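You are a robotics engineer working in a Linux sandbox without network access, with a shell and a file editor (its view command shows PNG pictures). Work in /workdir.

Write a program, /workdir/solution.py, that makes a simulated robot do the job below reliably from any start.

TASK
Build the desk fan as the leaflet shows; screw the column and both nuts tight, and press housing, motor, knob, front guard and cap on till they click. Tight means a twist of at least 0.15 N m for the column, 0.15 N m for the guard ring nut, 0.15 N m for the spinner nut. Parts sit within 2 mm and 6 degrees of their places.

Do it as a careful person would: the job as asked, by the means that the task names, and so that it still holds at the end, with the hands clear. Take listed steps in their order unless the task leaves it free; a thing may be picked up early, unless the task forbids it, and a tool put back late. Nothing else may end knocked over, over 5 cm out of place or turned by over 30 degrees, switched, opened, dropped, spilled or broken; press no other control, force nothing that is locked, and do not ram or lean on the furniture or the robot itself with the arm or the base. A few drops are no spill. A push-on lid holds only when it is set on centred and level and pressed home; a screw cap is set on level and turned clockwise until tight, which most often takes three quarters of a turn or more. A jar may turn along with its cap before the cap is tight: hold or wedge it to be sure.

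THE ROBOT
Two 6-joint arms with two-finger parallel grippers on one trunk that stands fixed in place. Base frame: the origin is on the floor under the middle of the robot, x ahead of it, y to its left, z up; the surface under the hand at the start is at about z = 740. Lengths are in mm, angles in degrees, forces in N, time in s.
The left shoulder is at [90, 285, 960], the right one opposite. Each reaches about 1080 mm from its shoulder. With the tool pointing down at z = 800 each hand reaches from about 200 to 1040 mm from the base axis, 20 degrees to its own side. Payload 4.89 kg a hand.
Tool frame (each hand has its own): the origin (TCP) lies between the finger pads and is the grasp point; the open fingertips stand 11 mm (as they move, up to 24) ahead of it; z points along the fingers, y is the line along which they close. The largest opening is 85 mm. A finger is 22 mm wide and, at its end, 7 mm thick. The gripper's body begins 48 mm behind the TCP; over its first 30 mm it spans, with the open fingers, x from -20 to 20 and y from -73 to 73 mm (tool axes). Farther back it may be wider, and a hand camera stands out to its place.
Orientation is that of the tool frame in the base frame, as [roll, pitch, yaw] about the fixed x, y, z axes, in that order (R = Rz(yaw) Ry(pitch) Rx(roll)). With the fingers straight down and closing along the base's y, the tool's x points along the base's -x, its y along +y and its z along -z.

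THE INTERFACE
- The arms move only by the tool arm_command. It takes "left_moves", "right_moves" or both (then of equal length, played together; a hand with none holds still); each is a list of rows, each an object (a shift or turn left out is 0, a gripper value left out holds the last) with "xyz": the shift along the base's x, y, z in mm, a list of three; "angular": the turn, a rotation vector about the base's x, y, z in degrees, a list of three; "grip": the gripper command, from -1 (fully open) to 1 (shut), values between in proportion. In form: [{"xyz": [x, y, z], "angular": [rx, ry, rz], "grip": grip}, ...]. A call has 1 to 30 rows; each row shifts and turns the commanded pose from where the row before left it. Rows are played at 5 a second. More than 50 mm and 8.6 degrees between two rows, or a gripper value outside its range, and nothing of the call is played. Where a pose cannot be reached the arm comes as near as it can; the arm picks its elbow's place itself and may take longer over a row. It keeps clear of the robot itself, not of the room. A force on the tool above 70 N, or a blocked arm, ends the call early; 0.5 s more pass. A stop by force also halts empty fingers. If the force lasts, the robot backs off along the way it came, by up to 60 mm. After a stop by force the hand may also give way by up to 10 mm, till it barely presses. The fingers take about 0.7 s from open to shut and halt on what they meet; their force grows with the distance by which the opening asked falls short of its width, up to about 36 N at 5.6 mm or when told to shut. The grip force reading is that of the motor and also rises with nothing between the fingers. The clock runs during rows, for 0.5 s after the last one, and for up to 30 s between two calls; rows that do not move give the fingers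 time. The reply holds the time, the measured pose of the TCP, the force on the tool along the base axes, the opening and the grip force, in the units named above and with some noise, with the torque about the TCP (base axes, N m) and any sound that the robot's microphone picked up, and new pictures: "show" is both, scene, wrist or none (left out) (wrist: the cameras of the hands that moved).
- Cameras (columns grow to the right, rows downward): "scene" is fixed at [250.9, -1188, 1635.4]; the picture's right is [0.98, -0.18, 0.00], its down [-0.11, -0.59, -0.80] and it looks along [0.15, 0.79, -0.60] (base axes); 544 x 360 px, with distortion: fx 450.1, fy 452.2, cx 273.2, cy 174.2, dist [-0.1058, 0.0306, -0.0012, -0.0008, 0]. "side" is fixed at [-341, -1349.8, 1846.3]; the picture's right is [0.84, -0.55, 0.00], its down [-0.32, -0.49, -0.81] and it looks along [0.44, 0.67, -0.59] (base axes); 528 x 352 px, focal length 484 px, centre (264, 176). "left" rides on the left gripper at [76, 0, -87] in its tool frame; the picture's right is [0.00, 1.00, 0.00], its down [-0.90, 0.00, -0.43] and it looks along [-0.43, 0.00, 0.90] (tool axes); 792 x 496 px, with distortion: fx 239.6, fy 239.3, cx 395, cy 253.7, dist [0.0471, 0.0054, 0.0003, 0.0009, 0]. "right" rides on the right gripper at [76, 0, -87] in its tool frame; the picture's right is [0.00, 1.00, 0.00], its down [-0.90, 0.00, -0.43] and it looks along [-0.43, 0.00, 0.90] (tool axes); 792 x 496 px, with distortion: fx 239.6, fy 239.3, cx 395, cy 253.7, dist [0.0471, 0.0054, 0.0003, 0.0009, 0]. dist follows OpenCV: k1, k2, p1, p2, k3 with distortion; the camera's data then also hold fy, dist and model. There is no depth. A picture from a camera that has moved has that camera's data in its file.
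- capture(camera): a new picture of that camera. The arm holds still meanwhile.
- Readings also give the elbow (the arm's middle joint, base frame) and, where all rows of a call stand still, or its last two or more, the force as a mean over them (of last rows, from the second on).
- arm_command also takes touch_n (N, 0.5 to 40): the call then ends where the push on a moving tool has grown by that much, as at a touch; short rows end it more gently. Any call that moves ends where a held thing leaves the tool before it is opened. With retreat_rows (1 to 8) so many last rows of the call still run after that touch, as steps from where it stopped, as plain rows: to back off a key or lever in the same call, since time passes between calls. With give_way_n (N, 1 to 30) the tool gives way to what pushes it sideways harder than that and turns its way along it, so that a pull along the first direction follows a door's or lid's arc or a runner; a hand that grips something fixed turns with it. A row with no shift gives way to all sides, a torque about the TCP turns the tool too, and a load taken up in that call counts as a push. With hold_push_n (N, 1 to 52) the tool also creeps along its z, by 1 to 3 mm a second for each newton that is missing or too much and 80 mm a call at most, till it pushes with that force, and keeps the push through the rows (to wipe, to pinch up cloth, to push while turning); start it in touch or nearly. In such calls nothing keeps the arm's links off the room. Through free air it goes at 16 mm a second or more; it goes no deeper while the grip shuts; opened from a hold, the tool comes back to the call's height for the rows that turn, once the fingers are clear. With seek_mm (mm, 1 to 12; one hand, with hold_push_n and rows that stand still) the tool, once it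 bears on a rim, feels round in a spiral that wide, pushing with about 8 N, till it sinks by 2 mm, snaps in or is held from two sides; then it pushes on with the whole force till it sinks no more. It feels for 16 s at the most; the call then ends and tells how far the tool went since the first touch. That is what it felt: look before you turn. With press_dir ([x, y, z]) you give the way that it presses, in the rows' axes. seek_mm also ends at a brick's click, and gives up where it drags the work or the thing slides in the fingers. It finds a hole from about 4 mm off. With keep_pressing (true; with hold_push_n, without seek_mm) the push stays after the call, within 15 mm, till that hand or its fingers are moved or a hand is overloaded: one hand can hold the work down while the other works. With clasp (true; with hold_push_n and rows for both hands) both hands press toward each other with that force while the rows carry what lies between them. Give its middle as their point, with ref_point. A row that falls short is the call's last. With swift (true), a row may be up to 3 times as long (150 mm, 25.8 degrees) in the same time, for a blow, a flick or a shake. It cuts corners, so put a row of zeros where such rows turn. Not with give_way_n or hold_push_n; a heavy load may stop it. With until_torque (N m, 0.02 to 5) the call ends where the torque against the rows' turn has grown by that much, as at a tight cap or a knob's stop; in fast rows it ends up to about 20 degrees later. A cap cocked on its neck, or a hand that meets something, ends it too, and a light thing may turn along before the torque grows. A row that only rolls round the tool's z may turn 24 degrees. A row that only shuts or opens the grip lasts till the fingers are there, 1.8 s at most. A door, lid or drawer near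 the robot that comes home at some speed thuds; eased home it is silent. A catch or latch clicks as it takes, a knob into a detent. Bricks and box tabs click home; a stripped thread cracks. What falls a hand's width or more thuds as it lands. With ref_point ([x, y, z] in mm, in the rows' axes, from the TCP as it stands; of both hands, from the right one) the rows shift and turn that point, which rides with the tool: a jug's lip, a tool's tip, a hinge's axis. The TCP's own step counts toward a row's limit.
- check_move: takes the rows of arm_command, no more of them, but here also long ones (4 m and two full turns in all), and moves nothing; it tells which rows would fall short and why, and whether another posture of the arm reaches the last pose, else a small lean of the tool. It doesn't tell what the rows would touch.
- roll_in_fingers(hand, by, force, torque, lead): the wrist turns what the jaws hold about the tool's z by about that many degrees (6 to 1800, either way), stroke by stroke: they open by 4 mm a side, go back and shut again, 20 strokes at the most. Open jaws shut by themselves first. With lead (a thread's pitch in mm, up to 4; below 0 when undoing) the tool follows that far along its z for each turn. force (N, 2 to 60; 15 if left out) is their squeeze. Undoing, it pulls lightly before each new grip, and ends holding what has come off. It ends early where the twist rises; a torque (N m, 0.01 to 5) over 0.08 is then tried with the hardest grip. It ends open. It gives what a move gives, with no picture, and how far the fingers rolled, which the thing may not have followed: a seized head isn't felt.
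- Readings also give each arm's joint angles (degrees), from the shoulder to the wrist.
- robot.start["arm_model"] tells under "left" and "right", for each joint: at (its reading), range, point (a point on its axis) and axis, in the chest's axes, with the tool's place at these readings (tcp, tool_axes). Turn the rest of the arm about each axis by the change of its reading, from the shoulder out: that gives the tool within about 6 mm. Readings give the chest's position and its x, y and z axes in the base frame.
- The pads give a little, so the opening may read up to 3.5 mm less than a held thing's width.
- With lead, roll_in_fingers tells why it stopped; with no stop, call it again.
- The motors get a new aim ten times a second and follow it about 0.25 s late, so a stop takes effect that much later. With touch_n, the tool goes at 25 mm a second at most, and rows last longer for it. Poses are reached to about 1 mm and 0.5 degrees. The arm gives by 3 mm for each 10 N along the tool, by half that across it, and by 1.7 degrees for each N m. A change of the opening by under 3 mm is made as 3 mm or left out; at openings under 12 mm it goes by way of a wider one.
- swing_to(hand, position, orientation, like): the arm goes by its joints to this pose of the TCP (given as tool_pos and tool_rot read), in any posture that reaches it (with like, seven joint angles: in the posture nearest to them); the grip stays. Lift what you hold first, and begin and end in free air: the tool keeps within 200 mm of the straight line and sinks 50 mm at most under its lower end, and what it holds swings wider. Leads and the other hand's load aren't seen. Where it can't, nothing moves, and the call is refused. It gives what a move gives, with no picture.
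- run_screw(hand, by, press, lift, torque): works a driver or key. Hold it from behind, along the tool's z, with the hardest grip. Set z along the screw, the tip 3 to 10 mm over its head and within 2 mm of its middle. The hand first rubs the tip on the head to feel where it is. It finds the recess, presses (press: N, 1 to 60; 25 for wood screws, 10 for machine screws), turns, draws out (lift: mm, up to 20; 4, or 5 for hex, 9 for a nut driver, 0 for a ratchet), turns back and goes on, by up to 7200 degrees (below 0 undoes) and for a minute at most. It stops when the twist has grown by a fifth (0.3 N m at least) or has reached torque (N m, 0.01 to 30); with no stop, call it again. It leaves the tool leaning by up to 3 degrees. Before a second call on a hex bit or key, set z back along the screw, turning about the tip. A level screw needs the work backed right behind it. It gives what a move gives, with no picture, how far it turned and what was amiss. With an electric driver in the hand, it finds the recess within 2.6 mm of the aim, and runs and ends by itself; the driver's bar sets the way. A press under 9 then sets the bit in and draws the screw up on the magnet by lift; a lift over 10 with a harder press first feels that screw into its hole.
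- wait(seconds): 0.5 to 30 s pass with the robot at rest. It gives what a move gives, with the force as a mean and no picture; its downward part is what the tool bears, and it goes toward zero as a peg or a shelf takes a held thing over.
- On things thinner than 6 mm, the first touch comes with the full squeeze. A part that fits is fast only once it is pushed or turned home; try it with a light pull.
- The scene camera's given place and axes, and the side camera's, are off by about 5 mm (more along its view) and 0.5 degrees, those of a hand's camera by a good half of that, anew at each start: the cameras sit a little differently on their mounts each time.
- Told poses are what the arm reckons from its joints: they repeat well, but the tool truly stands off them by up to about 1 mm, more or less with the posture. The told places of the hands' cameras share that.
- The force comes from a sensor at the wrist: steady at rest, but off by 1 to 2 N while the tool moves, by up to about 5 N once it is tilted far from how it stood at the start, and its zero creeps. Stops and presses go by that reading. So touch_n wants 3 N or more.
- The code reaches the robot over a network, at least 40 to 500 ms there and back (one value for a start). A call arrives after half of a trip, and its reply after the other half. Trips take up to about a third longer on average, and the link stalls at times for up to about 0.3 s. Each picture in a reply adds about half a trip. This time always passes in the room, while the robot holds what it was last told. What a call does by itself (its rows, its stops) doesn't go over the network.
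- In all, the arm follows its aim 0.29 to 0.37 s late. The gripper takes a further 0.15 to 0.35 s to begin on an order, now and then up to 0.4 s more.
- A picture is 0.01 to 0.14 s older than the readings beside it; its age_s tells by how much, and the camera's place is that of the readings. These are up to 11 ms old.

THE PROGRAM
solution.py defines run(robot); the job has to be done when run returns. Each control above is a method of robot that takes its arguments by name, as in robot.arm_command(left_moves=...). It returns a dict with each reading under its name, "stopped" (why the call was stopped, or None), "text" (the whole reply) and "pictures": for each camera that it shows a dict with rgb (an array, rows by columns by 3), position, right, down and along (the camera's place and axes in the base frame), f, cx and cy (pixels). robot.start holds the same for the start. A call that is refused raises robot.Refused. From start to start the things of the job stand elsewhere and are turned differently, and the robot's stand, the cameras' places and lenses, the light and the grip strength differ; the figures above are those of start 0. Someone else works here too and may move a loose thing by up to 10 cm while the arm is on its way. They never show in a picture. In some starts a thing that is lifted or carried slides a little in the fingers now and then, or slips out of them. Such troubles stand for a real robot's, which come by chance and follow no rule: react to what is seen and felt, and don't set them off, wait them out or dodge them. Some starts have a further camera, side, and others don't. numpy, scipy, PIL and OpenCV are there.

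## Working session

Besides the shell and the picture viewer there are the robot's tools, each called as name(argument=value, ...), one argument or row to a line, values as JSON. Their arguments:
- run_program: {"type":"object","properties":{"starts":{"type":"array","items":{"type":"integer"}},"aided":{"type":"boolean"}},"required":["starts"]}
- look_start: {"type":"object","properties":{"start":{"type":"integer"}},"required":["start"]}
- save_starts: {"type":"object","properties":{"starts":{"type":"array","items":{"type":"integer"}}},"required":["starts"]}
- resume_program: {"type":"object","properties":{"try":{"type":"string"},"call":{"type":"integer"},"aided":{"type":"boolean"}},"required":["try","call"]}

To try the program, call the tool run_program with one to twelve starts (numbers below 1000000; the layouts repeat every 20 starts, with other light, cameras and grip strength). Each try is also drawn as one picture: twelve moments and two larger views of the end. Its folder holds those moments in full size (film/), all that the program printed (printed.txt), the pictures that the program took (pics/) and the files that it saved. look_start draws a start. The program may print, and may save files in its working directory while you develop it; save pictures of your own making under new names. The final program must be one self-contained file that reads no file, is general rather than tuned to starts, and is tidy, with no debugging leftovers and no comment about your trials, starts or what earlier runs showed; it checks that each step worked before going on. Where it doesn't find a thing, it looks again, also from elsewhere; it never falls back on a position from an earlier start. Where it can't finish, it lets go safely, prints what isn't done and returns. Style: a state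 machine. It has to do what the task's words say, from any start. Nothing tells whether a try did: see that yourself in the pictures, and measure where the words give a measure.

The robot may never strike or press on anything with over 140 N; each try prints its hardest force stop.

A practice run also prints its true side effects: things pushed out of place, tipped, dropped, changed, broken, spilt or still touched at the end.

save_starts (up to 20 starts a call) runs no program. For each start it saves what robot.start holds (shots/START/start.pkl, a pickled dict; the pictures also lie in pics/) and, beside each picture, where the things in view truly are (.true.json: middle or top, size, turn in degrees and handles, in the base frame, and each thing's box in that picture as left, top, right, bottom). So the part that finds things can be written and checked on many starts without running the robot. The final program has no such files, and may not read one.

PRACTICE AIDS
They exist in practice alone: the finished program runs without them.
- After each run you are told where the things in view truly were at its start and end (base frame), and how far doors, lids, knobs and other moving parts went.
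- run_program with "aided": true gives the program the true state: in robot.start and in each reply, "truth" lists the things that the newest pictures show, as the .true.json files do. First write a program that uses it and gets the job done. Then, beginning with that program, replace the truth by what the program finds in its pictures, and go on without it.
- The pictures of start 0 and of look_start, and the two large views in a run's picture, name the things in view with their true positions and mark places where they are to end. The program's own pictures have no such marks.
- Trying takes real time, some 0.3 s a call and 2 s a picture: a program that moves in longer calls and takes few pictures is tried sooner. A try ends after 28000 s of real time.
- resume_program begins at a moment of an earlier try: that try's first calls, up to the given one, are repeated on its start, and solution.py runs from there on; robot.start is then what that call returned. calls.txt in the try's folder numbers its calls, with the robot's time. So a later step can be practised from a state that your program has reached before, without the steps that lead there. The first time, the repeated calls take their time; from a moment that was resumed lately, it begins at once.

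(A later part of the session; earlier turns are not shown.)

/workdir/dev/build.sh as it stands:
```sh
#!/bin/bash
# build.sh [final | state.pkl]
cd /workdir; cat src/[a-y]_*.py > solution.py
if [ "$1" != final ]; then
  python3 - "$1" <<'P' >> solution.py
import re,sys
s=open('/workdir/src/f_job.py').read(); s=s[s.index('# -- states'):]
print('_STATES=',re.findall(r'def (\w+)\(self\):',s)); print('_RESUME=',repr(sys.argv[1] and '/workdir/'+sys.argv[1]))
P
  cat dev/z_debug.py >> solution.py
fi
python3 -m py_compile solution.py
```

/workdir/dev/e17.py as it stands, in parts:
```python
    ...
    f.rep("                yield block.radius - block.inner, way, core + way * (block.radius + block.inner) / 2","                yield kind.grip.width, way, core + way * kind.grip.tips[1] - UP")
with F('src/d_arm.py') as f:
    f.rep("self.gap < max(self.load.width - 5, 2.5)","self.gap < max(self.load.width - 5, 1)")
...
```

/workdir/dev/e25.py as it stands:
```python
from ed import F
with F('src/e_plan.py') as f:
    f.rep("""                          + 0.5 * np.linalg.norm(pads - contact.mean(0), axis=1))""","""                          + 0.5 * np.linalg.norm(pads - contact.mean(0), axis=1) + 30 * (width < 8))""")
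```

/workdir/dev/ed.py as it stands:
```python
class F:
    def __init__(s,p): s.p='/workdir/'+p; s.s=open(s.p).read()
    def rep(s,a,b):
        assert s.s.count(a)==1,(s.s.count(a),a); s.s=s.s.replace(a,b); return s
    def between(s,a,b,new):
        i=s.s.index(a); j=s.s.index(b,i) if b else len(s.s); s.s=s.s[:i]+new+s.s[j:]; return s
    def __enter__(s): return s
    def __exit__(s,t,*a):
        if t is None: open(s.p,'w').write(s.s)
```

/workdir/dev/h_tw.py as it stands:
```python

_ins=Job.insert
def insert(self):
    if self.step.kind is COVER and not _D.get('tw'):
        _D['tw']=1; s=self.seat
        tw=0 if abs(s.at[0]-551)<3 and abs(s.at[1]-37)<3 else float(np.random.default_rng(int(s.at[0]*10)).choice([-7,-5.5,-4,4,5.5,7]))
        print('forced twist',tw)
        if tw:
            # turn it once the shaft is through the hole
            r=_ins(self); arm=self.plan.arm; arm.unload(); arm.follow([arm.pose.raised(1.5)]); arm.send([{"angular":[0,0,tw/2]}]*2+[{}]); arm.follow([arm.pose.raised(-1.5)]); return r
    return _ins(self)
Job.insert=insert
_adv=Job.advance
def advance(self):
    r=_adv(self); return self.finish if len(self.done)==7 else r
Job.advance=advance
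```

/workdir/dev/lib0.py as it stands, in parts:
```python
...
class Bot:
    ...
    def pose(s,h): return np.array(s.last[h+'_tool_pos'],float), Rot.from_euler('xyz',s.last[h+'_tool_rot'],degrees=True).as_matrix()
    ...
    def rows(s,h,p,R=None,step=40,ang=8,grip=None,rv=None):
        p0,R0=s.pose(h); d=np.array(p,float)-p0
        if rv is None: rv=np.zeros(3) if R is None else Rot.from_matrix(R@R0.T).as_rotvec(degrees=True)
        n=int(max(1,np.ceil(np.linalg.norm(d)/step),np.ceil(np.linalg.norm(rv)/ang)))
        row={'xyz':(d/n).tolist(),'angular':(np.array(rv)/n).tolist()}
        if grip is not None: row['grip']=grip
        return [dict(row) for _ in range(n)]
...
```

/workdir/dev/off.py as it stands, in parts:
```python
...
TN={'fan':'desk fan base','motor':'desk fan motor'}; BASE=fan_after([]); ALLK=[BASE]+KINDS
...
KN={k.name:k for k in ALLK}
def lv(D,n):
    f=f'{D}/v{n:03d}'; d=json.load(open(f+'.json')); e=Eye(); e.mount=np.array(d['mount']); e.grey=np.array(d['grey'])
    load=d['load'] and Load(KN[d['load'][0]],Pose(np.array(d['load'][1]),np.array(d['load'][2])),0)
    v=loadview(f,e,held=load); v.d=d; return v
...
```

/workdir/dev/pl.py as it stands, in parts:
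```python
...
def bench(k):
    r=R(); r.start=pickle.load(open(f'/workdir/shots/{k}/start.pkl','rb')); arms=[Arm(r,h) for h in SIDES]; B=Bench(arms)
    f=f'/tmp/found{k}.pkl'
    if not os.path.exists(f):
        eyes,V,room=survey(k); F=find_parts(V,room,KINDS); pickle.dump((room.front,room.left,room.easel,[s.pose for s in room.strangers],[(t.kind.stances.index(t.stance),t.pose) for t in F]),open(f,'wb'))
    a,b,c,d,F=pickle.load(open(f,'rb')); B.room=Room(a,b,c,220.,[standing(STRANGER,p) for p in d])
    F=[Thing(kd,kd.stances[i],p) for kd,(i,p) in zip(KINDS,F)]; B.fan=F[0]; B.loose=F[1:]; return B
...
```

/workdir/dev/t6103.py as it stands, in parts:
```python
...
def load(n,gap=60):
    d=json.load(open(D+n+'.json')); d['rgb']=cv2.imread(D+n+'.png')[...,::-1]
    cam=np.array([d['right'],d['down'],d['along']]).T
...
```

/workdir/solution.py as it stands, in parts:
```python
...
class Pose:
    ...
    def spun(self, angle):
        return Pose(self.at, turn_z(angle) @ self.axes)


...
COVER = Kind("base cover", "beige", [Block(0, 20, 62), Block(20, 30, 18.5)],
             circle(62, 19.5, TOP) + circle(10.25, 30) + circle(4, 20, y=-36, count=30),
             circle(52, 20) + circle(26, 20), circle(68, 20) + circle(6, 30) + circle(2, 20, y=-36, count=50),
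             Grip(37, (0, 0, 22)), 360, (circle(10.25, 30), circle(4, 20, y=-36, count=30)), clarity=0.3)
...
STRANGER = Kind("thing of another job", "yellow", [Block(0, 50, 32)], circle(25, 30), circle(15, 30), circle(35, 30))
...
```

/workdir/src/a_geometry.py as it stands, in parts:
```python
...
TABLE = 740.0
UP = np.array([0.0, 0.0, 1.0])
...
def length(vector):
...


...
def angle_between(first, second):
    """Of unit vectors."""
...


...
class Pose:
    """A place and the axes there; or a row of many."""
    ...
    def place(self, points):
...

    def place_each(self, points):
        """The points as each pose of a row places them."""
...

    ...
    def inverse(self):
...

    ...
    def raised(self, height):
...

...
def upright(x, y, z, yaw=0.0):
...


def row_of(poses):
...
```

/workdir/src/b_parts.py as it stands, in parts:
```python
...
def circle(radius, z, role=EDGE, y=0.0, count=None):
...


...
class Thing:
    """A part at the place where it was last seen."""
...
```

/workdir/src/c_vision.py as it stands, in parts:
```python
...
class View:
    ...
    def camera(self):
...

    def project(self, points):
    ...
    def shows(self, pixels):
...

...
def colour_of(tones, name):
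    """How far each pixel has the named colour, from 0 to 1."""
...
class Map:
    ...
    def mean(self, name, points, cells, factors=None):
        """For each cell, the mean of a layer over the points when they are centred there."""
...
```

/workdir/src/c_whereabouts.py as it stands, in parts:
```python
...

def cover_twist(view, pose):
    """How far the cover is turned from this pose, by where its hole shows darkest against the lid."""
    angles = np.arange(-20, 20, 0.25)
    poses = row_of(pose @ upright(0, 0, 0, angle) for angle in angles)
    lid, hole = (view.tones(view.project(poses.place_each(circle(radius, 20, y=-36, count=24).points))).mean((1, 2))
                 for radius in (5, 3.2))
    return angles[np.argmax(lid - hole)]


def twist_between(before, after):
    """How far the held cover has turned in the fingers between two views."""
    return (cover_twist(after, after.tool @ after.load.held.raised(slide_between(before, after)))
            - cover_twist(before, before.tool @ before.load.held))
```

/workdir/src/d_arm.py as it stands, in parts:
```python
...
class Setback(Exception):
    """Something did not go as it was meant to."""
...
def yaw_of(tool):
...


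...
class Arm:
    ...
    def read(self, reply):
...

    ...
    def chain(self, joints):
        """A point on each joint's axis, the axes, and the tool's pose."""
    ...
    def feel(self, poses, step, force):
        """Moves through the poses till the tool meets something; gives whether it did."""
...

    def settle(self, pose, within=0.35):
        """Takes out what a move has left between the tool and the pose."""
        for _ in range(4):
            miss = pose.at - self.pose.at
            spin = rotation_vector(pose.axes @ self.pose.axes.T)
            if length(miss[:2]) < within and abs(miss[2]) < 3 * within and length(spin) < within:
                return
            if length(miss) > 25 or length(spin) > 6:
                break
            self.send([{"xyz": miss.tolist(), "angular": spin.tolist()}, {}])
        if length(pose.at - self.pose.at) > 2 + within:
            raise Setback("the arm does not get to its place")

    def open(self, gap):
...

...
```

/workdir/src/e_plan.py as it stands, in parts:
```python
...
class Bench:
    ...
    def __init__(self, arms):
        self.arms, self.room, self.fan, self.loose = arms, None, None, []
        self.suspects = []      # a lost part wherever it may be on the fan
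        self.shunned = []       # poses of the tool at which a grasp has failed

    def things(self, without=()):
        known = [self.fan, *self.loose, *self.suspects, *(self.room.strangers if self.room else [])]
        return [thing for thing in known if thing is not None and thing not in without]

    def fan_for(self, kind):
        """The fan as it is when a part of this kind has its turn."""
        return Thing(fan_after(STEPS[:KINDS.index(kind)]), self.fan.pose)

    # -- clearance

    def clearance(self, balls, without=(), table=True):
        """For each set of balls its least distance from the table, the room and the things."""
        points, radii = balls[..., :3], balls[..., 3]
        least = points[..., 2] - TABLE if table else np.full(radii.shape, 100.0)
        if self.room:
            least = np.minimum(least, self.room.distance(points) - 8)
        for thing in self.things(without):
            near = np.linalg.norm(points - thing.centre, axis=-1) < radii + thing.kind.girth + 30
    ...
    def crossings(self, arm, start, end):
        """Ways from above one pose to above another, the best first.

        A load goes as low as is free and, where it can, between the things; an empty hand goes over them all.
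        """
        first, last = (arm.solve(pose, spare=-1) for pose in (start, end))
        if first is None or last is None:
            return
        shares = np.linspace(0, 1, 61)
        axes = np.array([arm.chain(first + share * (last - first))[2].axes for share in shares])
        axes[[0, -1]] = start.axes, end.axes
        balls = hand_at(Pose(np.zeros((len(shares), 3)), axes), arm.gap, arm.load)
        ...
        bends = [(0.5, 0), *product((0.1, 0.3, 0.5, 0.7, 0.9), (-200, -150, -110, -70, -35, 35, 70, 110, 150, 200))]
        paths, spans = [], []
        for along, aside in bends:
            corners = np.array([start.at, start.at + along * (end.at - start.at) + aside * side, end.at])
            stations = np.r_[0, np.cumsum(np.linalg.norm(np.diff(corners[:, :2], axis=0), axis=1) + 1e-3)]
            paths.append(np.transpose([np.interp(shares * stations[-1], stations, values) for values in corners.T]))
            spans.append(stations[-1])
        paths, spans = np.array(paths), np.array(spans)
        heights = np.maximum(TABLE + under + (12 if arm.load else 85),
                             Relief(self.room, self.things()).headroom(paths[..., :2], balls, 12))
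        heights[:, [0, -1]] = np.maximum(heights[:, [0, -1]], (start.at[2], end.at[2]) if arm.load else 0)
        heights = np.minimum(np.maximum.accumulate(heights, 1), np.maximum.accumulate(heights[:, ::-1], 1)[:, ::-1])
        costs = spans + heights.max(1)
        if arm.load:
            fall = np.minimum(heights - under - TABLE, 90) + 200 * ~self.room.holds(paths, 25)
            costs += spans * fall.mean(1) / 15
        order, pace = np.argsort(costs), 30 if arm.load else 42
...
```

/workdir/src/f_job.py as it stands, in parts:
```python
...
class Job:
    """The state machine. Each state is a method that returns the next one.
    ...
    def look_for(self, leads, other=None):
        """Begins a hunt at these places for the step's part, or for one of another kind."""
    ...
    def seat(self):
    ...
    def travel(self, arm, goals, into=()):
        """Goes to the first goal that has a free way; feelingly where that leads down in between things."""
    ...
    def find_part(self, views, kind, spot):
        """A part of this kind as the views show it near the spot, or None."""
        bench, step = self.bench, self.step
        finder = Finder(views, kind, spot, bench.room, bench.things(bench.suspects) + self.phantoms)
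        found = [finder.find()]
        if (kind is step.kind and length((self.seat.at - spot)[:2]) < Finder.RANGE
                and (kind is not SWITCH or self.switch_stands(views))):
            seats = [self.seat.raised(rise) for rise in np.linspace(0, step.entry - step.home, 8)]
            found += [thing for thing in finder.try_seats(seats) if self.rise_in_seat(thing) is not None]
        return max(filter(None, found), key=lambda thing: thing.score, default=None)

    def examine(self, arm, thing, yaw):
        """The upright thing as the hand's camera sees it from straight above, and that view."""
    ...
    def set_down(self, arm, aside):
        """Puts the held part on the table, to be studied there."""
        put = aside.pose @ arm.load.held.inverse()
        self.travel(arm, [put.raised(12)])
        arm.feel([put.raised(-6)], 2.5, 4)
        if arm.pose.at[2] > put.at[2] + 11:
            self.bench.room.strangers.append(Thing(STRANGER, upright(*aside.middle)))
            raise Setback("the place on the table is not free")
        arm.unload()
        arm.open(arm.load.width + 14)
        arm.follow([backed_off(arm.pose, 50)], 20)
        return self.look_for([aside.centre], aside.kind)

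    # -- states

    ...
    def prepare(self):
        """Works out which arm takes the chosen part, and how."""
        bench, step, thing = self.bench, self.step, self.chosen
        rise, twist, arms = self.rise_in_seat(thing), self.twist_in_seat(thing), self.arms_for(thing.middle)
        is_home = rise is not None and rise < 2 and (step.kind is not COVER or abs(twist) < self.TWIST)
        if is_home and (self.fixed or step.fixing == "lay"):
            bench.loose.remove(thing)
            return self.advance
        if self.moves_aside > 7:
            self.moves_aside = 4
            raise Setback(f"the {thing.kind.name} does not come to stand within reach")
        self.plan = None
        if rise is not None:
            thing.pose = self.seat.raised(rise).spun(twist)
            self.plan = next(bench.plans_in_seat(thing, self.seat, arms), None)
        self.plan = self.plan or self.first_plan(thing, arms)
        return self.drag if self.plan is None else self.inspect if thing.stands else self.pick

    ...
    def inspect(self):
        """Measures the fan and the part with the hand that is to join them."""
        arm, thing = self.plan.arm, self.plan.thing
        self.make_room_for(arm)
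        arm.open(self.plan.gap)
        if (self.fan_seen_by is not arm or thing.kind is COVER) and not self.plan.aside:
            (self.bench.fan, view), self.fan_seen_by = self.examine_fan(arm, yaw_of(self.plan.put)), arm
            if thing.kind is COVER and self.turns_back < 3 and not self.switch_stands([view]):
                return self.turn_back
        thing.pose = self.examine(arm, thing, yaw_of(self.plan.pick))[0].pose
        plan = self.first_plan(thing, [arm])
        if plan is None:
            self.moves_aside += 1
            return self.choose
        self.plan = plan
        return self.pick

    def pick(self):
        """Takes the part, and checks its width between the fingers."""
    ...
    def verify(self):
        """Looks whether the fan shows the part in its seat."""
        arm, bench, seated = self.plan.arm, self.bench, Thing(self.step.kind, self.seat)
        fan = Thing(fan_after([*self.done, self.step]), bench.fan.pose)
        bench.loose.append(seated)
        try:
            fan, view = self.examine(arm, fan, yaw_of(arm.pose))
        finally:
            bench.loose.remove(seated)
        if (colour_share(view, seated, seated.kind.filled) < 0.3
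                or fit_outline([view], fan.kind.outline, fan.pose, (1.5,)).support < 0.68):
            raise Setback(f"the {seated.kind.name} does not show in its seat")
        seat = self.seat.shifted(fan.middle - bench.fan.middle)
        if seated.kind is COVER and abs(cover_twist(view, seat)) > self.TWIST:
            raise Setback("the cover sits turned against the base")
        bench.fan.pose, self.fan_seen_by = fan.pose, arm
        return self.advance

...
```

```bash
cd /workdir && cat > dev/gone.py <<'E'
from off import *
import re,collections
from multiprocessing import Pool
def one(L):
    D=L[:-8]; rows=[]; txt=open(L).read().split('\n'); st=None; state=None
    for l in txt:
        q=re.match(r'\[\d+\] (\w+) c(\d+)',l)
        if q:
            state=q[1]
            if state=='choose':
                try: st=pickle.load(open(f'{D}/state_{q[2]}.pkl','rb'))
                except Exception: st=None
        q=re.match(r'\s+v(\d+) locate (.*?) ok',l)
        if q and st and state=='inspect':
            try: v=lv(D,int(q[1]))
            except Exception: continue
            T=v.d.get('truth') or {}
            for name,at,axes in st['loose']:
                t=Thing(KN[name],Pose(at,axes))
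                if name==q[2] or not t.stands: continue
                c=T.get(TN.get(name,name))
                if not c: continue
                off=min(length((np.array(x['centre'])-t.centre)[:2]) for x in c); tilt=c[0]['tilt']
                px=v.project(t.pose.place(t.kind.filled.points)); seen=v.shows(px)
                if seen.mean()<0.6: continue
                ang=angle_between(v.camera().at-t.centre,UP)
                tones=v.tones(px)[seen]; own=colour_of(tones,t.kind.colour).mean(); bare=(colour_of(tones,'grey')*(1-colour_of(tones,t.kind.colour))).mean()
                rows.append((D[-12:],int(q[1]),name,round(off),tilt,round(seen.mean(),2),round(ang),round(float(own),2),round(float(bare),2)))
    return rows
if __name__=='__main__':
    Ls=sorted(glob.glob('/workdir/runs/0[4-9]*/log.txt')+glob.glob('/workdir/runs/036*/log.txt'))
    with Pool(4) as p: R=sum(p.map(one,Ls),[])
    pickle.dump(R,open('/tmp/gone.pkl','wb')); print(len(R))
E
cd dev && nproc && time python3 gone.py && python3 - <<'E'
import pickle,numpy as np,collections
R=pickle.load(open('/tmp/gone.pkl','rb'))
for k in sorted({r[2] for r in R}):
    s=[r for r in R if r[2]==k and r[3]<8 and r[4]<5 and r[6]<62]
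    m=[(r[3],r[6],r[7],r[8]) for r in R if r[2]==k and r[3]>20 and r[6]<62]
    b=np.array([r[8] for r in s])
    print(f'{k:16}',len(s),'bare pct 50/95/99/max',np.percentile(b,[50,95,99,100]).round(2) if len(b) else '','moved',m[:6])
E
```

```text
2
2849
ballast weight   67 bare pct 50/95/99/max [0. 0. 0. 0.] moved [(94, 0, 1.0, 0.0), (75, 0, 1.0, 0.0)]
base cover       152 bare pct 50/95/99/max [0.   0.13 0.28 0.57] moved [(84, 0, 0.42, 0.58), (84, 0, 0.33, 0.67), (92, 0, 0.19, 0.81)]
battery pack     157 bare pct 50/95/99/max [0. 0. 0. 0.] moved [(79, 0, 0.0, 1.0), (68, 0, 0.0, 1.0), (68, 0, 0.0, 1.0), (68, 0, 0.0, 1.0)]
column           25 bare pct 50/95/99/max [0.   0.05 0.06 0.06] moved []
front guard      100 bare pct 50/95/99/max [0.   0.15 0.25 0.26] moved []
guard ring nut   275 bare pct 50/95/99/max [0.   0.25 0.7  0.77] moved []
hub cap          583 bare pct 50/95/99/max [0.   0.13 0.26 0.38] moved []
motor            99 bare pct 50/95/99/max [0.04 0.18 0.23 0.33] moved []
motor housing    188 bare pct 50/95/99/max [0.   0.11 0.27 0.35] moved []
propeller        379 bare pct 50/95/99/max [0.14 0.2  0.23 0.26] moved [(93, 0, 0.05, 0.94), (93, 0, 0.0, 1.0)]
rear guard       155 bare pct 50/95/99/max [0.02 0.2  0.35 0.5 ] moved [(50, 0, 0.35, 0.65), (50, 0, 0.28, 0.72), (69, 0, 0.03, 0.97), (80, 0, 0.09, 0.91)]
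speed knob       268 bare pct 50/95/99/max [0.   0.   0.   0.21] moved []
speed switch     105 bare pct 50/95/99/max [0.11 0.58 0.64 0.82] moved [(89, 0, 0.0, 1.0)]
spinner nut      280 bare pct 50/95/99/max [0.02 0.42 0.51 0.58] moved []
real	0m14.314s
user	0m25.238s
sys	0m0.852s
```

```bash
cd /workdir/dev && sed -i 's/angle_between(v.camera().at-t.centre,UP)/angle_between(unit(v.camera().at-t.centre),UP)/' gone.py && python3 gone.py && python3 - <<'E'
import pickle,numpy as np,collections
R=pickle.load(open('/tmp/gone.pkl','rb')); big={'base cover','front guard','rear guard','propeller'}
print('runs',len({r[0] for r in R}))
for key,name in ((lambda r:r[8],'bare'),(lambda r:1-r[7],'not own')):
  for A in (50,55,62,90):
    f=[r for r in R if r[6]<A and key(r)>(0.5 if r[2] in big else 0.85)]
    print(name,A,'false',len([r for r in f if r[3]<8 and r[4]<5]),'true',len({(r[0],r[2]) for r in f if r[3]>=8 or r[4]>=5}),'of',len({(r[0],r[2]) for r in R if r[3]>20 and 'weight' not in r[2]}))
for r in R:
    if 1-r[7]>(0.5 if r[2] in big else 0.85) or r[3]>20: print(r)
E
grep -n "RANGE\|SURE\|LIKELY\|POSSIBLE" ../src/c_whereabouts.py | head -5
```

```text
2849
runs 95
bare 50 false 1 true 7 of 9
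bare 55 false 1 true 9 of 9
bare 62 false 1 true 9 of 9
bare 90 false 1 true 9 of 9
not own 50 false 6 true 7 of 9
not own 55 false 6 true 9 of 9
not own 62 false 6 true 9 of 9
not own 90 false 6 true 9 of 9
('/040_start35', 102, 'guard ring nut', 1, 0, np.float64(1.0), 41, 0.09, 0.77)
('/040_start36', 26, 'battery pack', 79, 0, np.float64(1.0), 31, 0.0, 1.0)
('/040_start38', 49, 'rear guard', 50, 0, np.float64(0.69), 55, 0.35, 0.65)
('/040_start38', 103, 'rear guard', 50, 0, np.float64(0.8), 48, 0.28, 0.72)
('/042_start35', 151, 'guard ring nut', 2, 0, np.float64(1.0), 41, 0.11, 0.72)
('/043_start41', 26, 'battery pack', 68, 0, np.float64(1.0), 21, 0.0, 1.0)
('/043_start41', 30, 'battery pack', 68, 0, np.float64(1.0), 47, 0.0, 1.0)
('/043_start41', 35, 'battery pack', 68, 0, np.float64(1.0), 46, 0.0, 1.0)
('/043_start54', 34, 'base cover', 0, 0, np.float64(0.96), 40, 0.43, 0.57)
('048_start149', 30, 'ballast weight', 94, 0, np.float64(1.0), 46, 1.0, 0.0)
('048_start157', 32, 'base cover', 84, 0, np.float64(0.83), 54, 0.42, 0.58)
('048_start157', 65, 'base cover', 84, 0, np.float64(0.85), 53, 0.33, 0.67)
('048_start157', 118, 'guard ring nut', 2, 0, np.float64(1.0), 49, 0.11, 0.69)
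('055_start200', 111, 'propeller', 2, 0, np.float64(1.0), 24, 0.49, 0.26)
('s/060_start8', 53, 'propeller', 93, 0, np.float64(1.0), 51, 0.05, 0.94)
('s/060_start8', 83, 'propeller', 93, 0, np.float64(0.62), 51, 0.0, 1.0)
('063_start300', 31, 'ballast weight', 75, 0, np.float64(1.0), 37, 1.0, 0.0)
('063_start302', 90, 'guard ring nut', 0, 0, np.float64(1.0), 48, 0.11, 0.71)
('063_start308', 36, 'speed switch', 89, 0, np.float64(1.0), 26, 0.0, 1.0)
('063_start319', 39, 'rear guard', 69, 0, np.float64(0.65), 40, 0.03, 0.97)
('074_start318', 119, 'rear guard', 80, 0, np.float64(0.94), 46, 0.09, 0.91)
('80_start6103', 25, 'base cover', 92, 0, np.float64(0.75), 38, 0.19, 0.81)
122:    RANGE = 115.0
123:    SURE, LIKELY, POSSIBLE = 0.68, 0.5, 0.33    # scores; a part in plain sight has about 1
130:                       if length((thing.centre - spot)[:2]) < 2 * self.RANGE and thing.kind is not STRANGER]
145:        places = (self.spot + dice.uniform(-self.RANGE, self.RANGE, (30000, 3))) * (1, 1, 0)
201:        least = self.LIKE_THE_FAN if self.kind.colour in ("beige", "brown") else self.POSSIBLE
```

```bash
cd /workdir/dev && python3 - <<'E'
from ed import F
with F('src/d_arm.py') as f:
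    f.rep('''        """Takes out what a move has left between the tool and the pose."""''','''        """Takes out what a move has left between the tool and the pose, but not against a force."""''')
    f.rep('''            if length(miss) > 25 or length(spin) > 6:''','''            if length(miss) > 25 or length(spin) > 6 or length(self.force) > 15:''')
with F('src/e_plan.py') as f:
    f.rep('''        self.suspects = []      # a lost part wherever it may be on the fan''','''        self.suspects = []      # where something unseen may be: a lost part, or what was in the way''')
    f.rep('''    # -- clearance
''','''    def gone_from(self, view):
        """The standing parts at whose places the view shows bare table."""
        for thing in self.loose:
            pixels = view.project(thing.pose.place(thing.kind.filled.points))
            tones, seen = view.tones(pixels), view.shows(pixels)
            bare = colour_of(tones, "grey") * (1 - colour_of(tones, thing.kind.colour))
            if thing.stands and seen.mean() > 0.6 and bare[seen].mean() > (0.85 if thing.kind.tumbles else 0.5):
                yield thing

    # -- clearance
''')
    f.rep('''        heights = np.maximum(TABLE + under + (12 if arm.load else 85),''','''        heights = np.maximum(TABLE + under + (12 if arm.load and not self.suspects else 85),''')
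    f.rep('''        A load goes as low as is free and, where it can, between the things; an empty hand goes over them all.''',
          '''        A load goes as low as is free and, where it can, between the things. An empty hand goes over them all,
        and so does a load while something unseen is about.''')
with F('src/f_job.py') as f:
    f.rep('''        put = aside.pose @ arm.load.held.inverse()
        self.travel(arm, [put.raised(12)])
        arm.feel([put.raised(-6)], 2.5, 4)
        if arm.pose.at[2] > put.at[2] + 11:
            self.bench.room.strangers.append(Thing(STRANGER, upright(*aside.middle)))
            raise Setback("the place on the table is not free")
''','''        put = aside.pose @ arm.load.held.inverse()
        try:
            self.travel(arm, [put.raised(80 if self.bench.suspects else 12)])
            arm.feel([put.raised(-6)], 2.5, 4)
            if arm.pose.at[2] > put.at[2] + 11:
                raise Setback("the place on the table is not free")
        except Setback:
            if arm.load:
                self.bench.suspects.append(Thing(STRANGER, upright(*aside.middle)))
                self.stock_is_stale = True
            raise
''')
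    f.rep('''        """Measures the fan and the part with the hand that is to join them."""
        arm, thing = self.plan.arm, self.plan.thing
''','''        """Measures the fan and the part with the hand that is to join them, and sees that the others have stayed."""
        arm, thing, views = self.plan.arm, self.plan.thing, []
''')
    f.rep('''                return self.turn_back
        thing.pose = self.examine(arm, thing, yaw_of(self.plan.pick))[0].pose
''','''                return self.turn_back
            views.append(view)
        found, view = self.examine(arm, thing, yaw_of(self.plan.pick))
        thing.pose = found.pose
        for other in chain(*map(self.bench.gone_from, [view, *views])):
            if other is not thing and not other.studied and self.setbacks < 2:
                print(f"the {other.kind.name} has been moved")
                self.bench.loose.remove(other)
                return self.look_for([other.centre], other.kind)
''')
E
cat > h_end.py <<'E'

_adv=Job.advance
def advance(self):
    r=_adv(self); return self.finish if len(self.done)>=_END else r
Job.advance=advance
E
./build.sh runs/080_start6103/state_57.pkl && cat h_end.py >> ../solution.py && echo "_END=5
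Bench.gone_from=lambda *a: []" >> ../solution.py; grep -n "^from\|^import" ../src/a_geometry.py
```

```text
6:from copy import copy
7:from dataclasses import dataclass, replace
8:from functools import lru_cache
9:from itertools import chain, islice, product
11:import cv2
12:import numpy as np
13:from scipy.ndimage import maximum_filter1d
14:from scipy.spatial.transform import Rotation
```

resume_program(
  try="080_start6103",
  call=60,
  aided=true,
)

```text
start 6103: the program ran to its end; ended at 720 s after 254 calls; force stops 0; side effects: none; picture: runs/081_start6103/film.png
truly, at the start (base frame, mm): desk fan base middle [549.0, 34.0, 769.0], turned -14.0 degrees; ballast weight middle [491.0, 219.0, 751.0], turned -168.0 degrees; ballast weight middle [635.0, 438.0, 751.0], turned 157.0 degrees; battery pack middle [678.0, 324.0, 751.0], turned -150.0 degrees; speed switch middle [542.0, 235.0, 759.0], turned -21.0 degrees; base cover middle [724.0, 126.0, 755.0], turned 175.0 degrees; rear guard middle [795.0, 337.0, 760.0], turned -94.0 degrees; propeller middle [743.0, -171.0, 752.0], turned -31.0 degrees; column middle [495.0, 374.0, 754.0], turned 150.0 degrees; speed knob middle [768.0, -14.0, 747.0], turned -102.0 degrees; motor housing middle [566.0, -141.0, 770.0], turned -84.0 degrees; desk fan motor middle [482.0, -163.0, 778.0], turned -53.0 degrees; guard ring nut middle [489.0, -327.0, 746.0], turned -151.0 degrees; spinner nut middle [518.0, -421.0, 749.0], turned -117.0 degrees; front guard middle [718.0, -402.0, 767.0], turned -117.0 degrees; hub cap middle [699.0, 18.0, 747.0], turned -94.0 degrees
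truly, at the end (base frame, mm): desk fan base middle [550.0, 37.0, 769.0], turned -15.0 degrees; ballast weight middle [580.0, 29.0, 755.0], turned 165.0 degrees; ballast weight middle [519.0, 46.0, 755.0], turned -15.0 degrees; battery pack middle [558.0, 69.0, 755.0], turned 165.0 degrees; speed switch middle [541.0, 2.0, 763.0], turned 165.0 degrees; base cover middle [550.0, 37.0, 769.0], turned -14.0 degrees; rear guard middle [819.0, 364.0, 760.0], turned -92.0 degrees; propeller middle [743.0, -171.0, 752.0], turned -31.0 degrees; column middle [495.0, 374.0, 754.0], turned 150.0 degrees; speed knob middle [768.0, -14.0, 747.0], turned -102.0 degrees; motor housing middle [566.0, -141.0, 770.0], turned -84.0 degrees; desk fan motor middle [482.0, -163.0, 778.0], turned -53.0 degrees; guard ring nut middle [489.0, -327.0, 746.0], turned -151.0 degrees; spinner nut middle [518.0, -421.0, 749.0], turned -117.0 degrees; front guard middle [718.0, -402.0, 767.0], turned -117.0 degrees; hub cap middle [582.0, 319.0, 747.0], turned -73.0 degrees
move_aside: the arm does not get to its place
carry: the seat of the base cover is out of reach
verify: the cover sits turned against the base
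not fitted: speed knob, column, motor housing, motor, rear guard, guard ring nut, propeller, spinner nut, front guard, hub cap
```

```bash
cd /workdir && grep -v "locate fan\|tile_" runs/081_start6103/log.txt | cut -c1-200 | awk '/move_aside/&&!a{a=1;n=8} /\[4\] pick/&&!b{b=1;n=16} n>0{print;n--}'; cd dev && ./build.sh runs/080_start6103/state_57.pkl && cat h_end.py >> ../solution.py && echo "_END=1" >> ../solution.py
```

```text
[0] move_aside c6 t150 real 6 
  SETBACK the arm does not get to its place
[0] recover c7 t153 real 7 
      c11 l 30x {'touch_n': 4} p[582.2, 319.9, 773.4] r[179.8, 0.0, -55.3] F[0.2, -0.3, -0.1] T[0.05, 0.03, 0.01] g44.0
      c12 l 5x {'touch_n': 4} p[582.2, 319.8, 765.7] r[179.9, -0.1, -55.3] F[0.5, 0.3, 0.4] T[-0.05, 0.06, 0.01] g44.0 stopped in row 5 (left hand): the force on the tool changed by as much as was ask
      c13 l 1x {} p[582.2, 319.8, 765.7] r[179.9, -0.1, -55.3] F[0.2, 0.1, -0.2] T[-0.01, 0.03, 0.0] g58.5
[0] study c14 t171 real 14 
[0] search c14 t171 real 14 
[4] pick c152 t488 real 166 left base cover tilt 0 aside None
      c154 l 5x {'touch_n': 5} p[725.9, 269.0, 784.6] r[-179.8, 0.1, -117.8] F[-0.3, 0.5, 0.9] T[-0.06, -0.04, 0.01] g52.9
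      c155 l 1x {} p[725.9, 269.0, 784.8] r[-179.8, 0.1, -117.8] F[-0.4, 0.3, 1.1] T[-0.03, -0.12, 0.02] g35.3
[4] carry c156 t496 real 169 
      c158 l 5x {'touch_n': 5} p[550.6, 38.3, 833.7] r[-179.8, -0.1, -44.7] F[-0.2, 0.0, 0.2] T[0.0, -0.03, 0.01] g35.3
    v045 slide 1.2 gap 35.3 err [-0.2, 0.3, -0.1] tyaw -112.0 tilt 0 foot 789.0
    twist -8.25
  SETBACK the seat of the base cover is out of reach
[4] recover c159 t503 real 173 
      c162 l 8x {'touch_n': 4} p[642.9, 200.0, 784.8] r[-179.9, 0.0, -21.8] F[-0.5, -0.2, 1.3] T[0.05, -0.09, 0.0] g35.3 stopped in row 7 (left hand): the force on the tool changed by as much as was a
      c163 l 1x {} p[643.0, 200.1, 784.7] r[179.7, 0.3, -21.8] F[-0.5, 0.0, 0.4] T[0.02, -0.05, 0.0] g51.2
[4] study c164 t514 real 177 
      c165 l 1x {} p[642.8, 200.0, 835.1] r[179.8, 0.1, -21.8] F[-0.2, 0.1, 0.6] T[-0.02, -0.03, 0.0] g85.1
    case_050 base cover 5 views spot [642.0, 200.0, 755.0] FOUND [644.0, 200.0, 755.0] t0 score 1.03 err [0.9, 1.0, 0.0] tyaw -89.0 tilt 0 foot 740.0
[4] choose c175 t535 real 188 
[4] prepare c175 t535 real 188 
```

resume_program(
  try="080_start6103",
  call=60,
  aided=true,
)

```text
start 6103: the program ran to its end; ended at 274 s after 65 calls; force stops 0; side effects: none; picture: runs/082_start6103/film.png
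truly, at the start (base frame, mm): desk fan base middle [549.0, 34.0, 769.0], turned -14.0 degrees; ballast weight middle [491.0, 219.0, 751.0], turned -168.0 degrees; ballast weight middle [635.0, 438.0, 751.0], turned 157.0 degrees; battery pack middle [678.0, 324.0, 751.0], turned -150.0 degrees; speed switch middle [542.0, 235.0, 759.0], turned -21.0 degrees; base cover middle [724.0, 126.0, 755.0], turned 175.0 degrees; rear guard middle [795.0, 337.0, 760.0], turned -94.0 degrees; propeller middle [743.0, -171.0, 752.0], turned -31.0 degrees; column middle [495.0, 374.0, 754.0], turned 150.0 degrees; speed knob middle [768.0, -14.0, 747.0], turned -102.0 degrees; motor housing middle [566.0, -141.0, 770.0], turned -84.0 degrees; desk fan motor middle [482.0, -163.0, 778.0], turned -53.0 degrees; guard ring nut middle [489.0, -327.0, 746.0], turned -151.0 degrees; spinner nut middle [518.0, -421.0, 749.0], turned -117.0 degrees; front guard middle [718.0, -402.0, 767.0], turned -117.0 degrees; hub cap middle [699.0, 18.0, 747.0], turned -94.0 degrees
truly, at the end (base frame, mm): desk fan base middle [549.0, 35.0, 769.0], turned -14.0 degrees; ballast weight middle [580.0, 28.0, 755.0], turned 166.0 degrees; ballast weight middle [635.0, 438.0, 751.0], turned 157.0 degrees; battery pack middle [678.0, 324.0, 751.0], turned -150.0 degrees; speed switch middle [542.0, 235.0, 759.0], turned -21.0 degrees; base cover middle [683.0, 209.0, 755.0], turned 175.0 degrees; rear guard middle [795.0, 337.0, 760.0], turned -94.0 degrees; propeller middle [743.0, -171.0, 752.0], turned -31.0 degrees; column middle [495.0, 374.0, 754.0], turned 150.0 degrees; speed knob middle [768.0, -14.0, 747.0], turned -102.0 degrees; motor housing middle [566.0, -141.0, 770.0], turned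 -84.0 degrees; desk fan motor middle [482.0, -163.0, 778.0], turned -53.0 degrees; guard ring nut middle [489.0, -327.0, 746.0], turned -151.0 degrees; spinner nut middle [518.0, -421.0, 749.0], turned -117.0 degrees; front guard middle [718.0, -402.0, 767.0], turned -117.0 degrees; hub cap middle [743.0, 100.0, 747.0], turned -95.0 degrees
the base cover has been moved
not fitted: ballast weight, speed switch, battery pack, base cover, speed knob, column, motor housing, motor, rear guard, guard ring nut, propeller, spinner nut, front guard, hub cap
```

```bash
cd /workdir && grep -h cover_twist runs/081*/log.txt; for s in 412 418; do echo == $s; grep -v "tile_\|^      c" runs/080_start$s/log.txt | cut -c1-170 | awk '/\[4\] verify/&&!a{a=1} /\[5\] pick/{a=0} a{print}' | head -32; done
```

```text
    cover_twist -9.0 [('base cover', -23.0, 0), ('desk fan base', -15.0, 0), ('speed switch', 165.0, 9)]
    cover_twist 0.75 [('base cover', -14.0, 0), ('desk fan base', -15.0, 0), ('speed switch', 165.0, 0)]
== 412
[4] verify c164 t332 real 184 
    v046 locate fan ok at [597.4, 48.1] yaw 12.2 moved 0.3 sup 0.81 sight 0.80 col 0.92/0.25 err [-0.6, -0.9, 0.0] tyaw -3.0 tilt 0 foot 740.0
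    cover_twist 12.0 [('base cover', 9.0, 0), ('desk fan base', -3.0, 0), ('speed switch', -3.0, 15)]
  SETBACK the cover sits turned against the base
[4] recover c166 t335 real 185 
[4] study c169 t340 real 186 
    case_051 base cover 5 views spot [598.0, 48.0, 769.0] FOUND [597.0, 48.0, 767.0] t1 score 1.19 err [0.4, -1.2, -1.7] tyaw 9.0 tilt 0 foot 754.0
[4] choose c180 t361 real 199 
[4] prepare c180 t361 real 199 
[4] advance c180 t361 real 199 
[5] choose c180 t361 real 199 now [([597.0, 49.0, 769.0], 0)]
[5] prepare c180 t361 real 199 
[5] inspect c180 t361 real 199 
    v052 locate fan ok at [596.5, 48.9] yaw 12.2 moved 1.5 sup 0.92 sight 0.84 col 1.00/0.25 err [-1.5, -0.1, 0.0] tyaw -3.0 tilt 0 foot 740.0
    v053 locate speed knob ok at [692.6, -1.8] yaw 0.0 moved 0.2 sup 0.96 sight 1.00 col 1.00/0.00 err [-0.4, -0.8, 0.5] tyaw -102.0 tilt 0 foot 740.0
== 418
[4] verify c199 t413 real 307 
    v057 locate fan ok at [541.5, 55.4] yaw -46.3 moved 0.5 sup 0.95 sight 0.82 col 0.97/0.26 err [-0.5, -1.6, 0.0] tyaw -47.0 tilt 0 foot 740.0
    cover_twist 4.25 [('base cover', -43.0, 0), ('desk fan base', -47.0, 0), ('speed switch', -47.0, 1)]
  SETBACK the cover sits turned against the base
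[4] recover c201 t415 real 309 
[4] study c204 t420 real 310 
    case_062 base cover 5 views spot [542.0, 56.0, 769.0] FOUND [542.0, 55.0, 767.0] t1 score 1.31 err [-0.4, -1.2, -1.6] tyaw -43.0 tilt 0 foot 754.0
[4] choose c215 t440 real 320 
[4] prepare c215 t440 real 320 
[4] pick c215 t440 real 320 left base cover tilt 0 aside None
[4] insert c221 t453 real 325 
[4] release c223 t456 real 327 h 12.1 (start 14 home 14)
[4] verify c225 t458 real 328 
    v064 locate fan ok at [542.0, 55.5] yaw -40.2 moved 0.4 sup 0.87 sight 0.82 col 1.00/0.24 err [-0.0, -1.5, 0.0] tyaw -47.0 tilt 0 foot 740.0
    cover_twist 7.25 [('base cover', -40.0, 0), ('desk fan base', -47.0, 0), ('speed switch', -47.0, 7)]
  SETBACK the cover sits turned against the base
[4] recover c227 t461 real 329 
[4] study c230 t466 real 330 
[4] search c230 t466 real 330 
    stock [('fan', 0, [542.0, 56.0], 1.87), ('d knob', 0, [710.0, -30.0], 0.65), ('column', 89, [550.0, 386.0], 0.47), ('ousing', 0, [536.0, -92.0], 0.8), ('motor', 89, [
[4] study c257 t511 real 431 
    case_081 base cover 5 views spot [542.0, 56.0, 769.0] FOUND [542.0, 56.0, 769.0] t0 score 1.31 err [-0.2, -0.5, -0.5] tyaw -40.0 tilt 0 foot 754.0
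[4] choose c268 t562 real 446 
[4] prepare c268 t562 real 446 
[4] pick c268 t562 real 446 left base cover tilt 0 aside None
[4] insert c276 t587 real 453 
[4] release c279 t590 real 455 h 13.5 (start 14 home 14)
[4] verify c281 t593 real 456 
    v083 locate fan ok at [541.6, 55.5] yaw -48.9 moved 0.3 sup 0.94 sight 0.82 col 1.00/0.23 err [-0.4, -1.5, 0.0] tyaw -47.0 tilt 0 foot 740.0
    cover_twist 0.0 [('base cover', -48.0, 0), ('desk fan base', -47.0, 0), ('speed switch', -47.0, 0)]
[4] advance c283 t596 real 457 
[5] choose c283 t596 real 457 now [([542.0, 56.0, 769.0], 0)]
```

```bash
cd /workdir/dev && cat > vt2.py <<'E'
from off import *
import re
def hole(views,pose):
    angles=np.arange(-20,20,0.25)
    poses=row_of(pose@upright(0,0,0,a) for a in angles)
    lid,h=(sum(view.tones(view.project(poses.place_each(circle(r,20,y=-36,count=24).points))).mean((1,2)) for view in views) for r in (5,3.2))
    return angles[np.argmax(lid-h)], (lid-h).max()/len(views)
rng=np.random.default_rng(0); E=[]
for L in sorted(glob.glob('/workdir/runs/0[3-9]*/log.txt')):
    D=L[:-8]
    for q in re.finditer(r'case_(\d+) base cover (\d) views.*FOUND \[([-\d., ]+)\] t(\d+).*tyaw ([-\d.]+) tilt (\d+) foot ([\d.]+)',open(L).read()):
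        if int(q[6])>6: continue
        c=pickle.load(open(f'{D}/case_{q[1]}.pkl','rb')); V=[lv(D,n) for n in c['views']]
        x,y,z=map(float,q[3].split(',')); ty=float(q[5]); off=rng.uniform(-10,10); foot=float(q[7])
        a,s=hole(V,upright(x,y,z-15,ty+off)); b,s2=hole(V,upright(x,y,foot,ty+off)); E.append((off+a,off+b))
        if foot>745 or abs(off+a)>1.5: print(D[-12:],q[1],len(V),'foot',foot,'dz',z-15-foot,'err',round(off+a,1),round(s,2),'| true z',round(off+b,1),round(s2,2))
print(len(E),np.std(E,0).round(2),np.abs(E).max(0).round(1))
E
python3 vt2.py
```

```text
/039_start29 010 5 foot 754.0 dz -2.0 err -1.2 0.59 | true z -0.7 0.57
/042_start29 074 5 foot 754.0 dz -1.0 err -1.1 0.68 | true z -0.6 0.65
/043_start49 053 5 foot 754.0 dz -2.0 err -0.9 0.47 | true z -0.9 0.53
048_start158 068 5 foot 754.0 dz -2.0 err -0.1 0.35 | true z -0.4 0.4
055_start200 060 5 foot 754.0 dz -1.0 err 0.9 0.77 | true z 0.9 0.79
064_start329 094 5 foot 754.0 dz -1.0 err 0.5 0.53 | true z 0.5 0.51
064_start336 088 5 foot 754.0 dz -1.0 err 0.2 0.52 | true z 0.2 0.52
080_start404 078 5 foot 754.0 dz -1.0 err -0.7 0.59 | true z -0.7 0.63
080_start407 070 5 foot 754.0 dz -2.0 err -1.1 0.49 | true z -0.8 0.5
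080_start412 051 5 foot 754.0 dz -2.0 err 0.9 0.49 | true z 0.9 0.57
080_start415 064 5 foot 754.0 dz -2.0 err 0.4 0.45 | true z 0.4 0.44
080_start418 062 5 foot 754.0 dz -2.0 err -1.5 0.41 | true z -1.5 0.47
080_start418 081 5 foot 754.0 dz 0.0 err -0.5 0.46 | true z -0.5 0.46
080_start419 054 5 foot 754.0 dz -1.0 err -1.2 0.48 | true z -1.2 0.5
81_start6103 072 5 foot 754.0 dz -2.0 err 0.5 0.33 | true z 0.5 0.34
35 [0.69 0.65] [1.5 1.5]
```

```bash
cd /workdir/dev && python3 - <<'E'
from ed import F
with F('src/c_whereabouts.py') as f:
    f.rep('''def cover_twist(view, pose):
    """How far the cover is turned from this pose, by where its hole shows darkest against the lid."""
    angles = np.arange(-20, 20, 0.25)
    poses = row_of(pose @ upright(0, 0, 0, angle) for angle in angles)
    lid, hole = (view.tones(view.project(poses.place_each(circle(radius, 20, y=-36, count=24).points))).mean((1, 2))
                 for radius in (5, 3.2))
    return angles[np.argmax(lid - hole)]
''','''def cover_twist(views, pose):
    """How far the cover is turned from this pose, by where its hole shows darkest against the lid."""
    angles = np.arange(-20, 20, 0.25)
    poses = row_of(pose @ upright(0, 0, 0, angle) for angle in angles)
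    rings = (poses.place_each(circle(radius, 20, y=-36, count=24).points) for radius in (5, 3.2))
    lid, hole = (sum(view.tones(view.project(ring)).mean((1, 2)) for view in views) for ring in rings)
    return angles[np.argmax(lid - hole)]
''')
    f.rep('''cover_twist(after, after''','''cover_twist([after], after''')
    f.rep('''cover_twist(before, before''','''cover_twist([before], before''')
with F('src/f_job.py') as f:
    f.rep('''cover_twist(view, seat)''','''cover_twist([view], seat)''')
    f.rep('''        return max(filter(None, found), key=lambda thing: thing.score, default=None)

    def examine(''','''        best = max(filter(None, found), key=lambda thing: thing.score, default=None)
        if best and kind is COVER and best.tilt < 9:
            best.pose = best.pose @ upright(0, 0, 0, cover_twist(views, best.pose))
        return best

    def examine(''')
    f.rep('''self.seat.raised(rise).spun(twist)''','''self.seat.raised(max(rise, 0)).spun(twist)''')
E
sed -i 's/choice(\[-7,-5.5,-4,4,5.5,7\])/choice([-13,-9,-6,-4.5,4.5,9,13])/; s/tw=0 if abs(s.at\[0\]-551)<3 and abs(s.at\[1\]-37)<3 else /tw=/; s/len(self.done)==7/len(self.done)==6/' h_tw.py; ./build.sh && cat h_tw.py >> ../solution.py
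```

```text
(no output)
```

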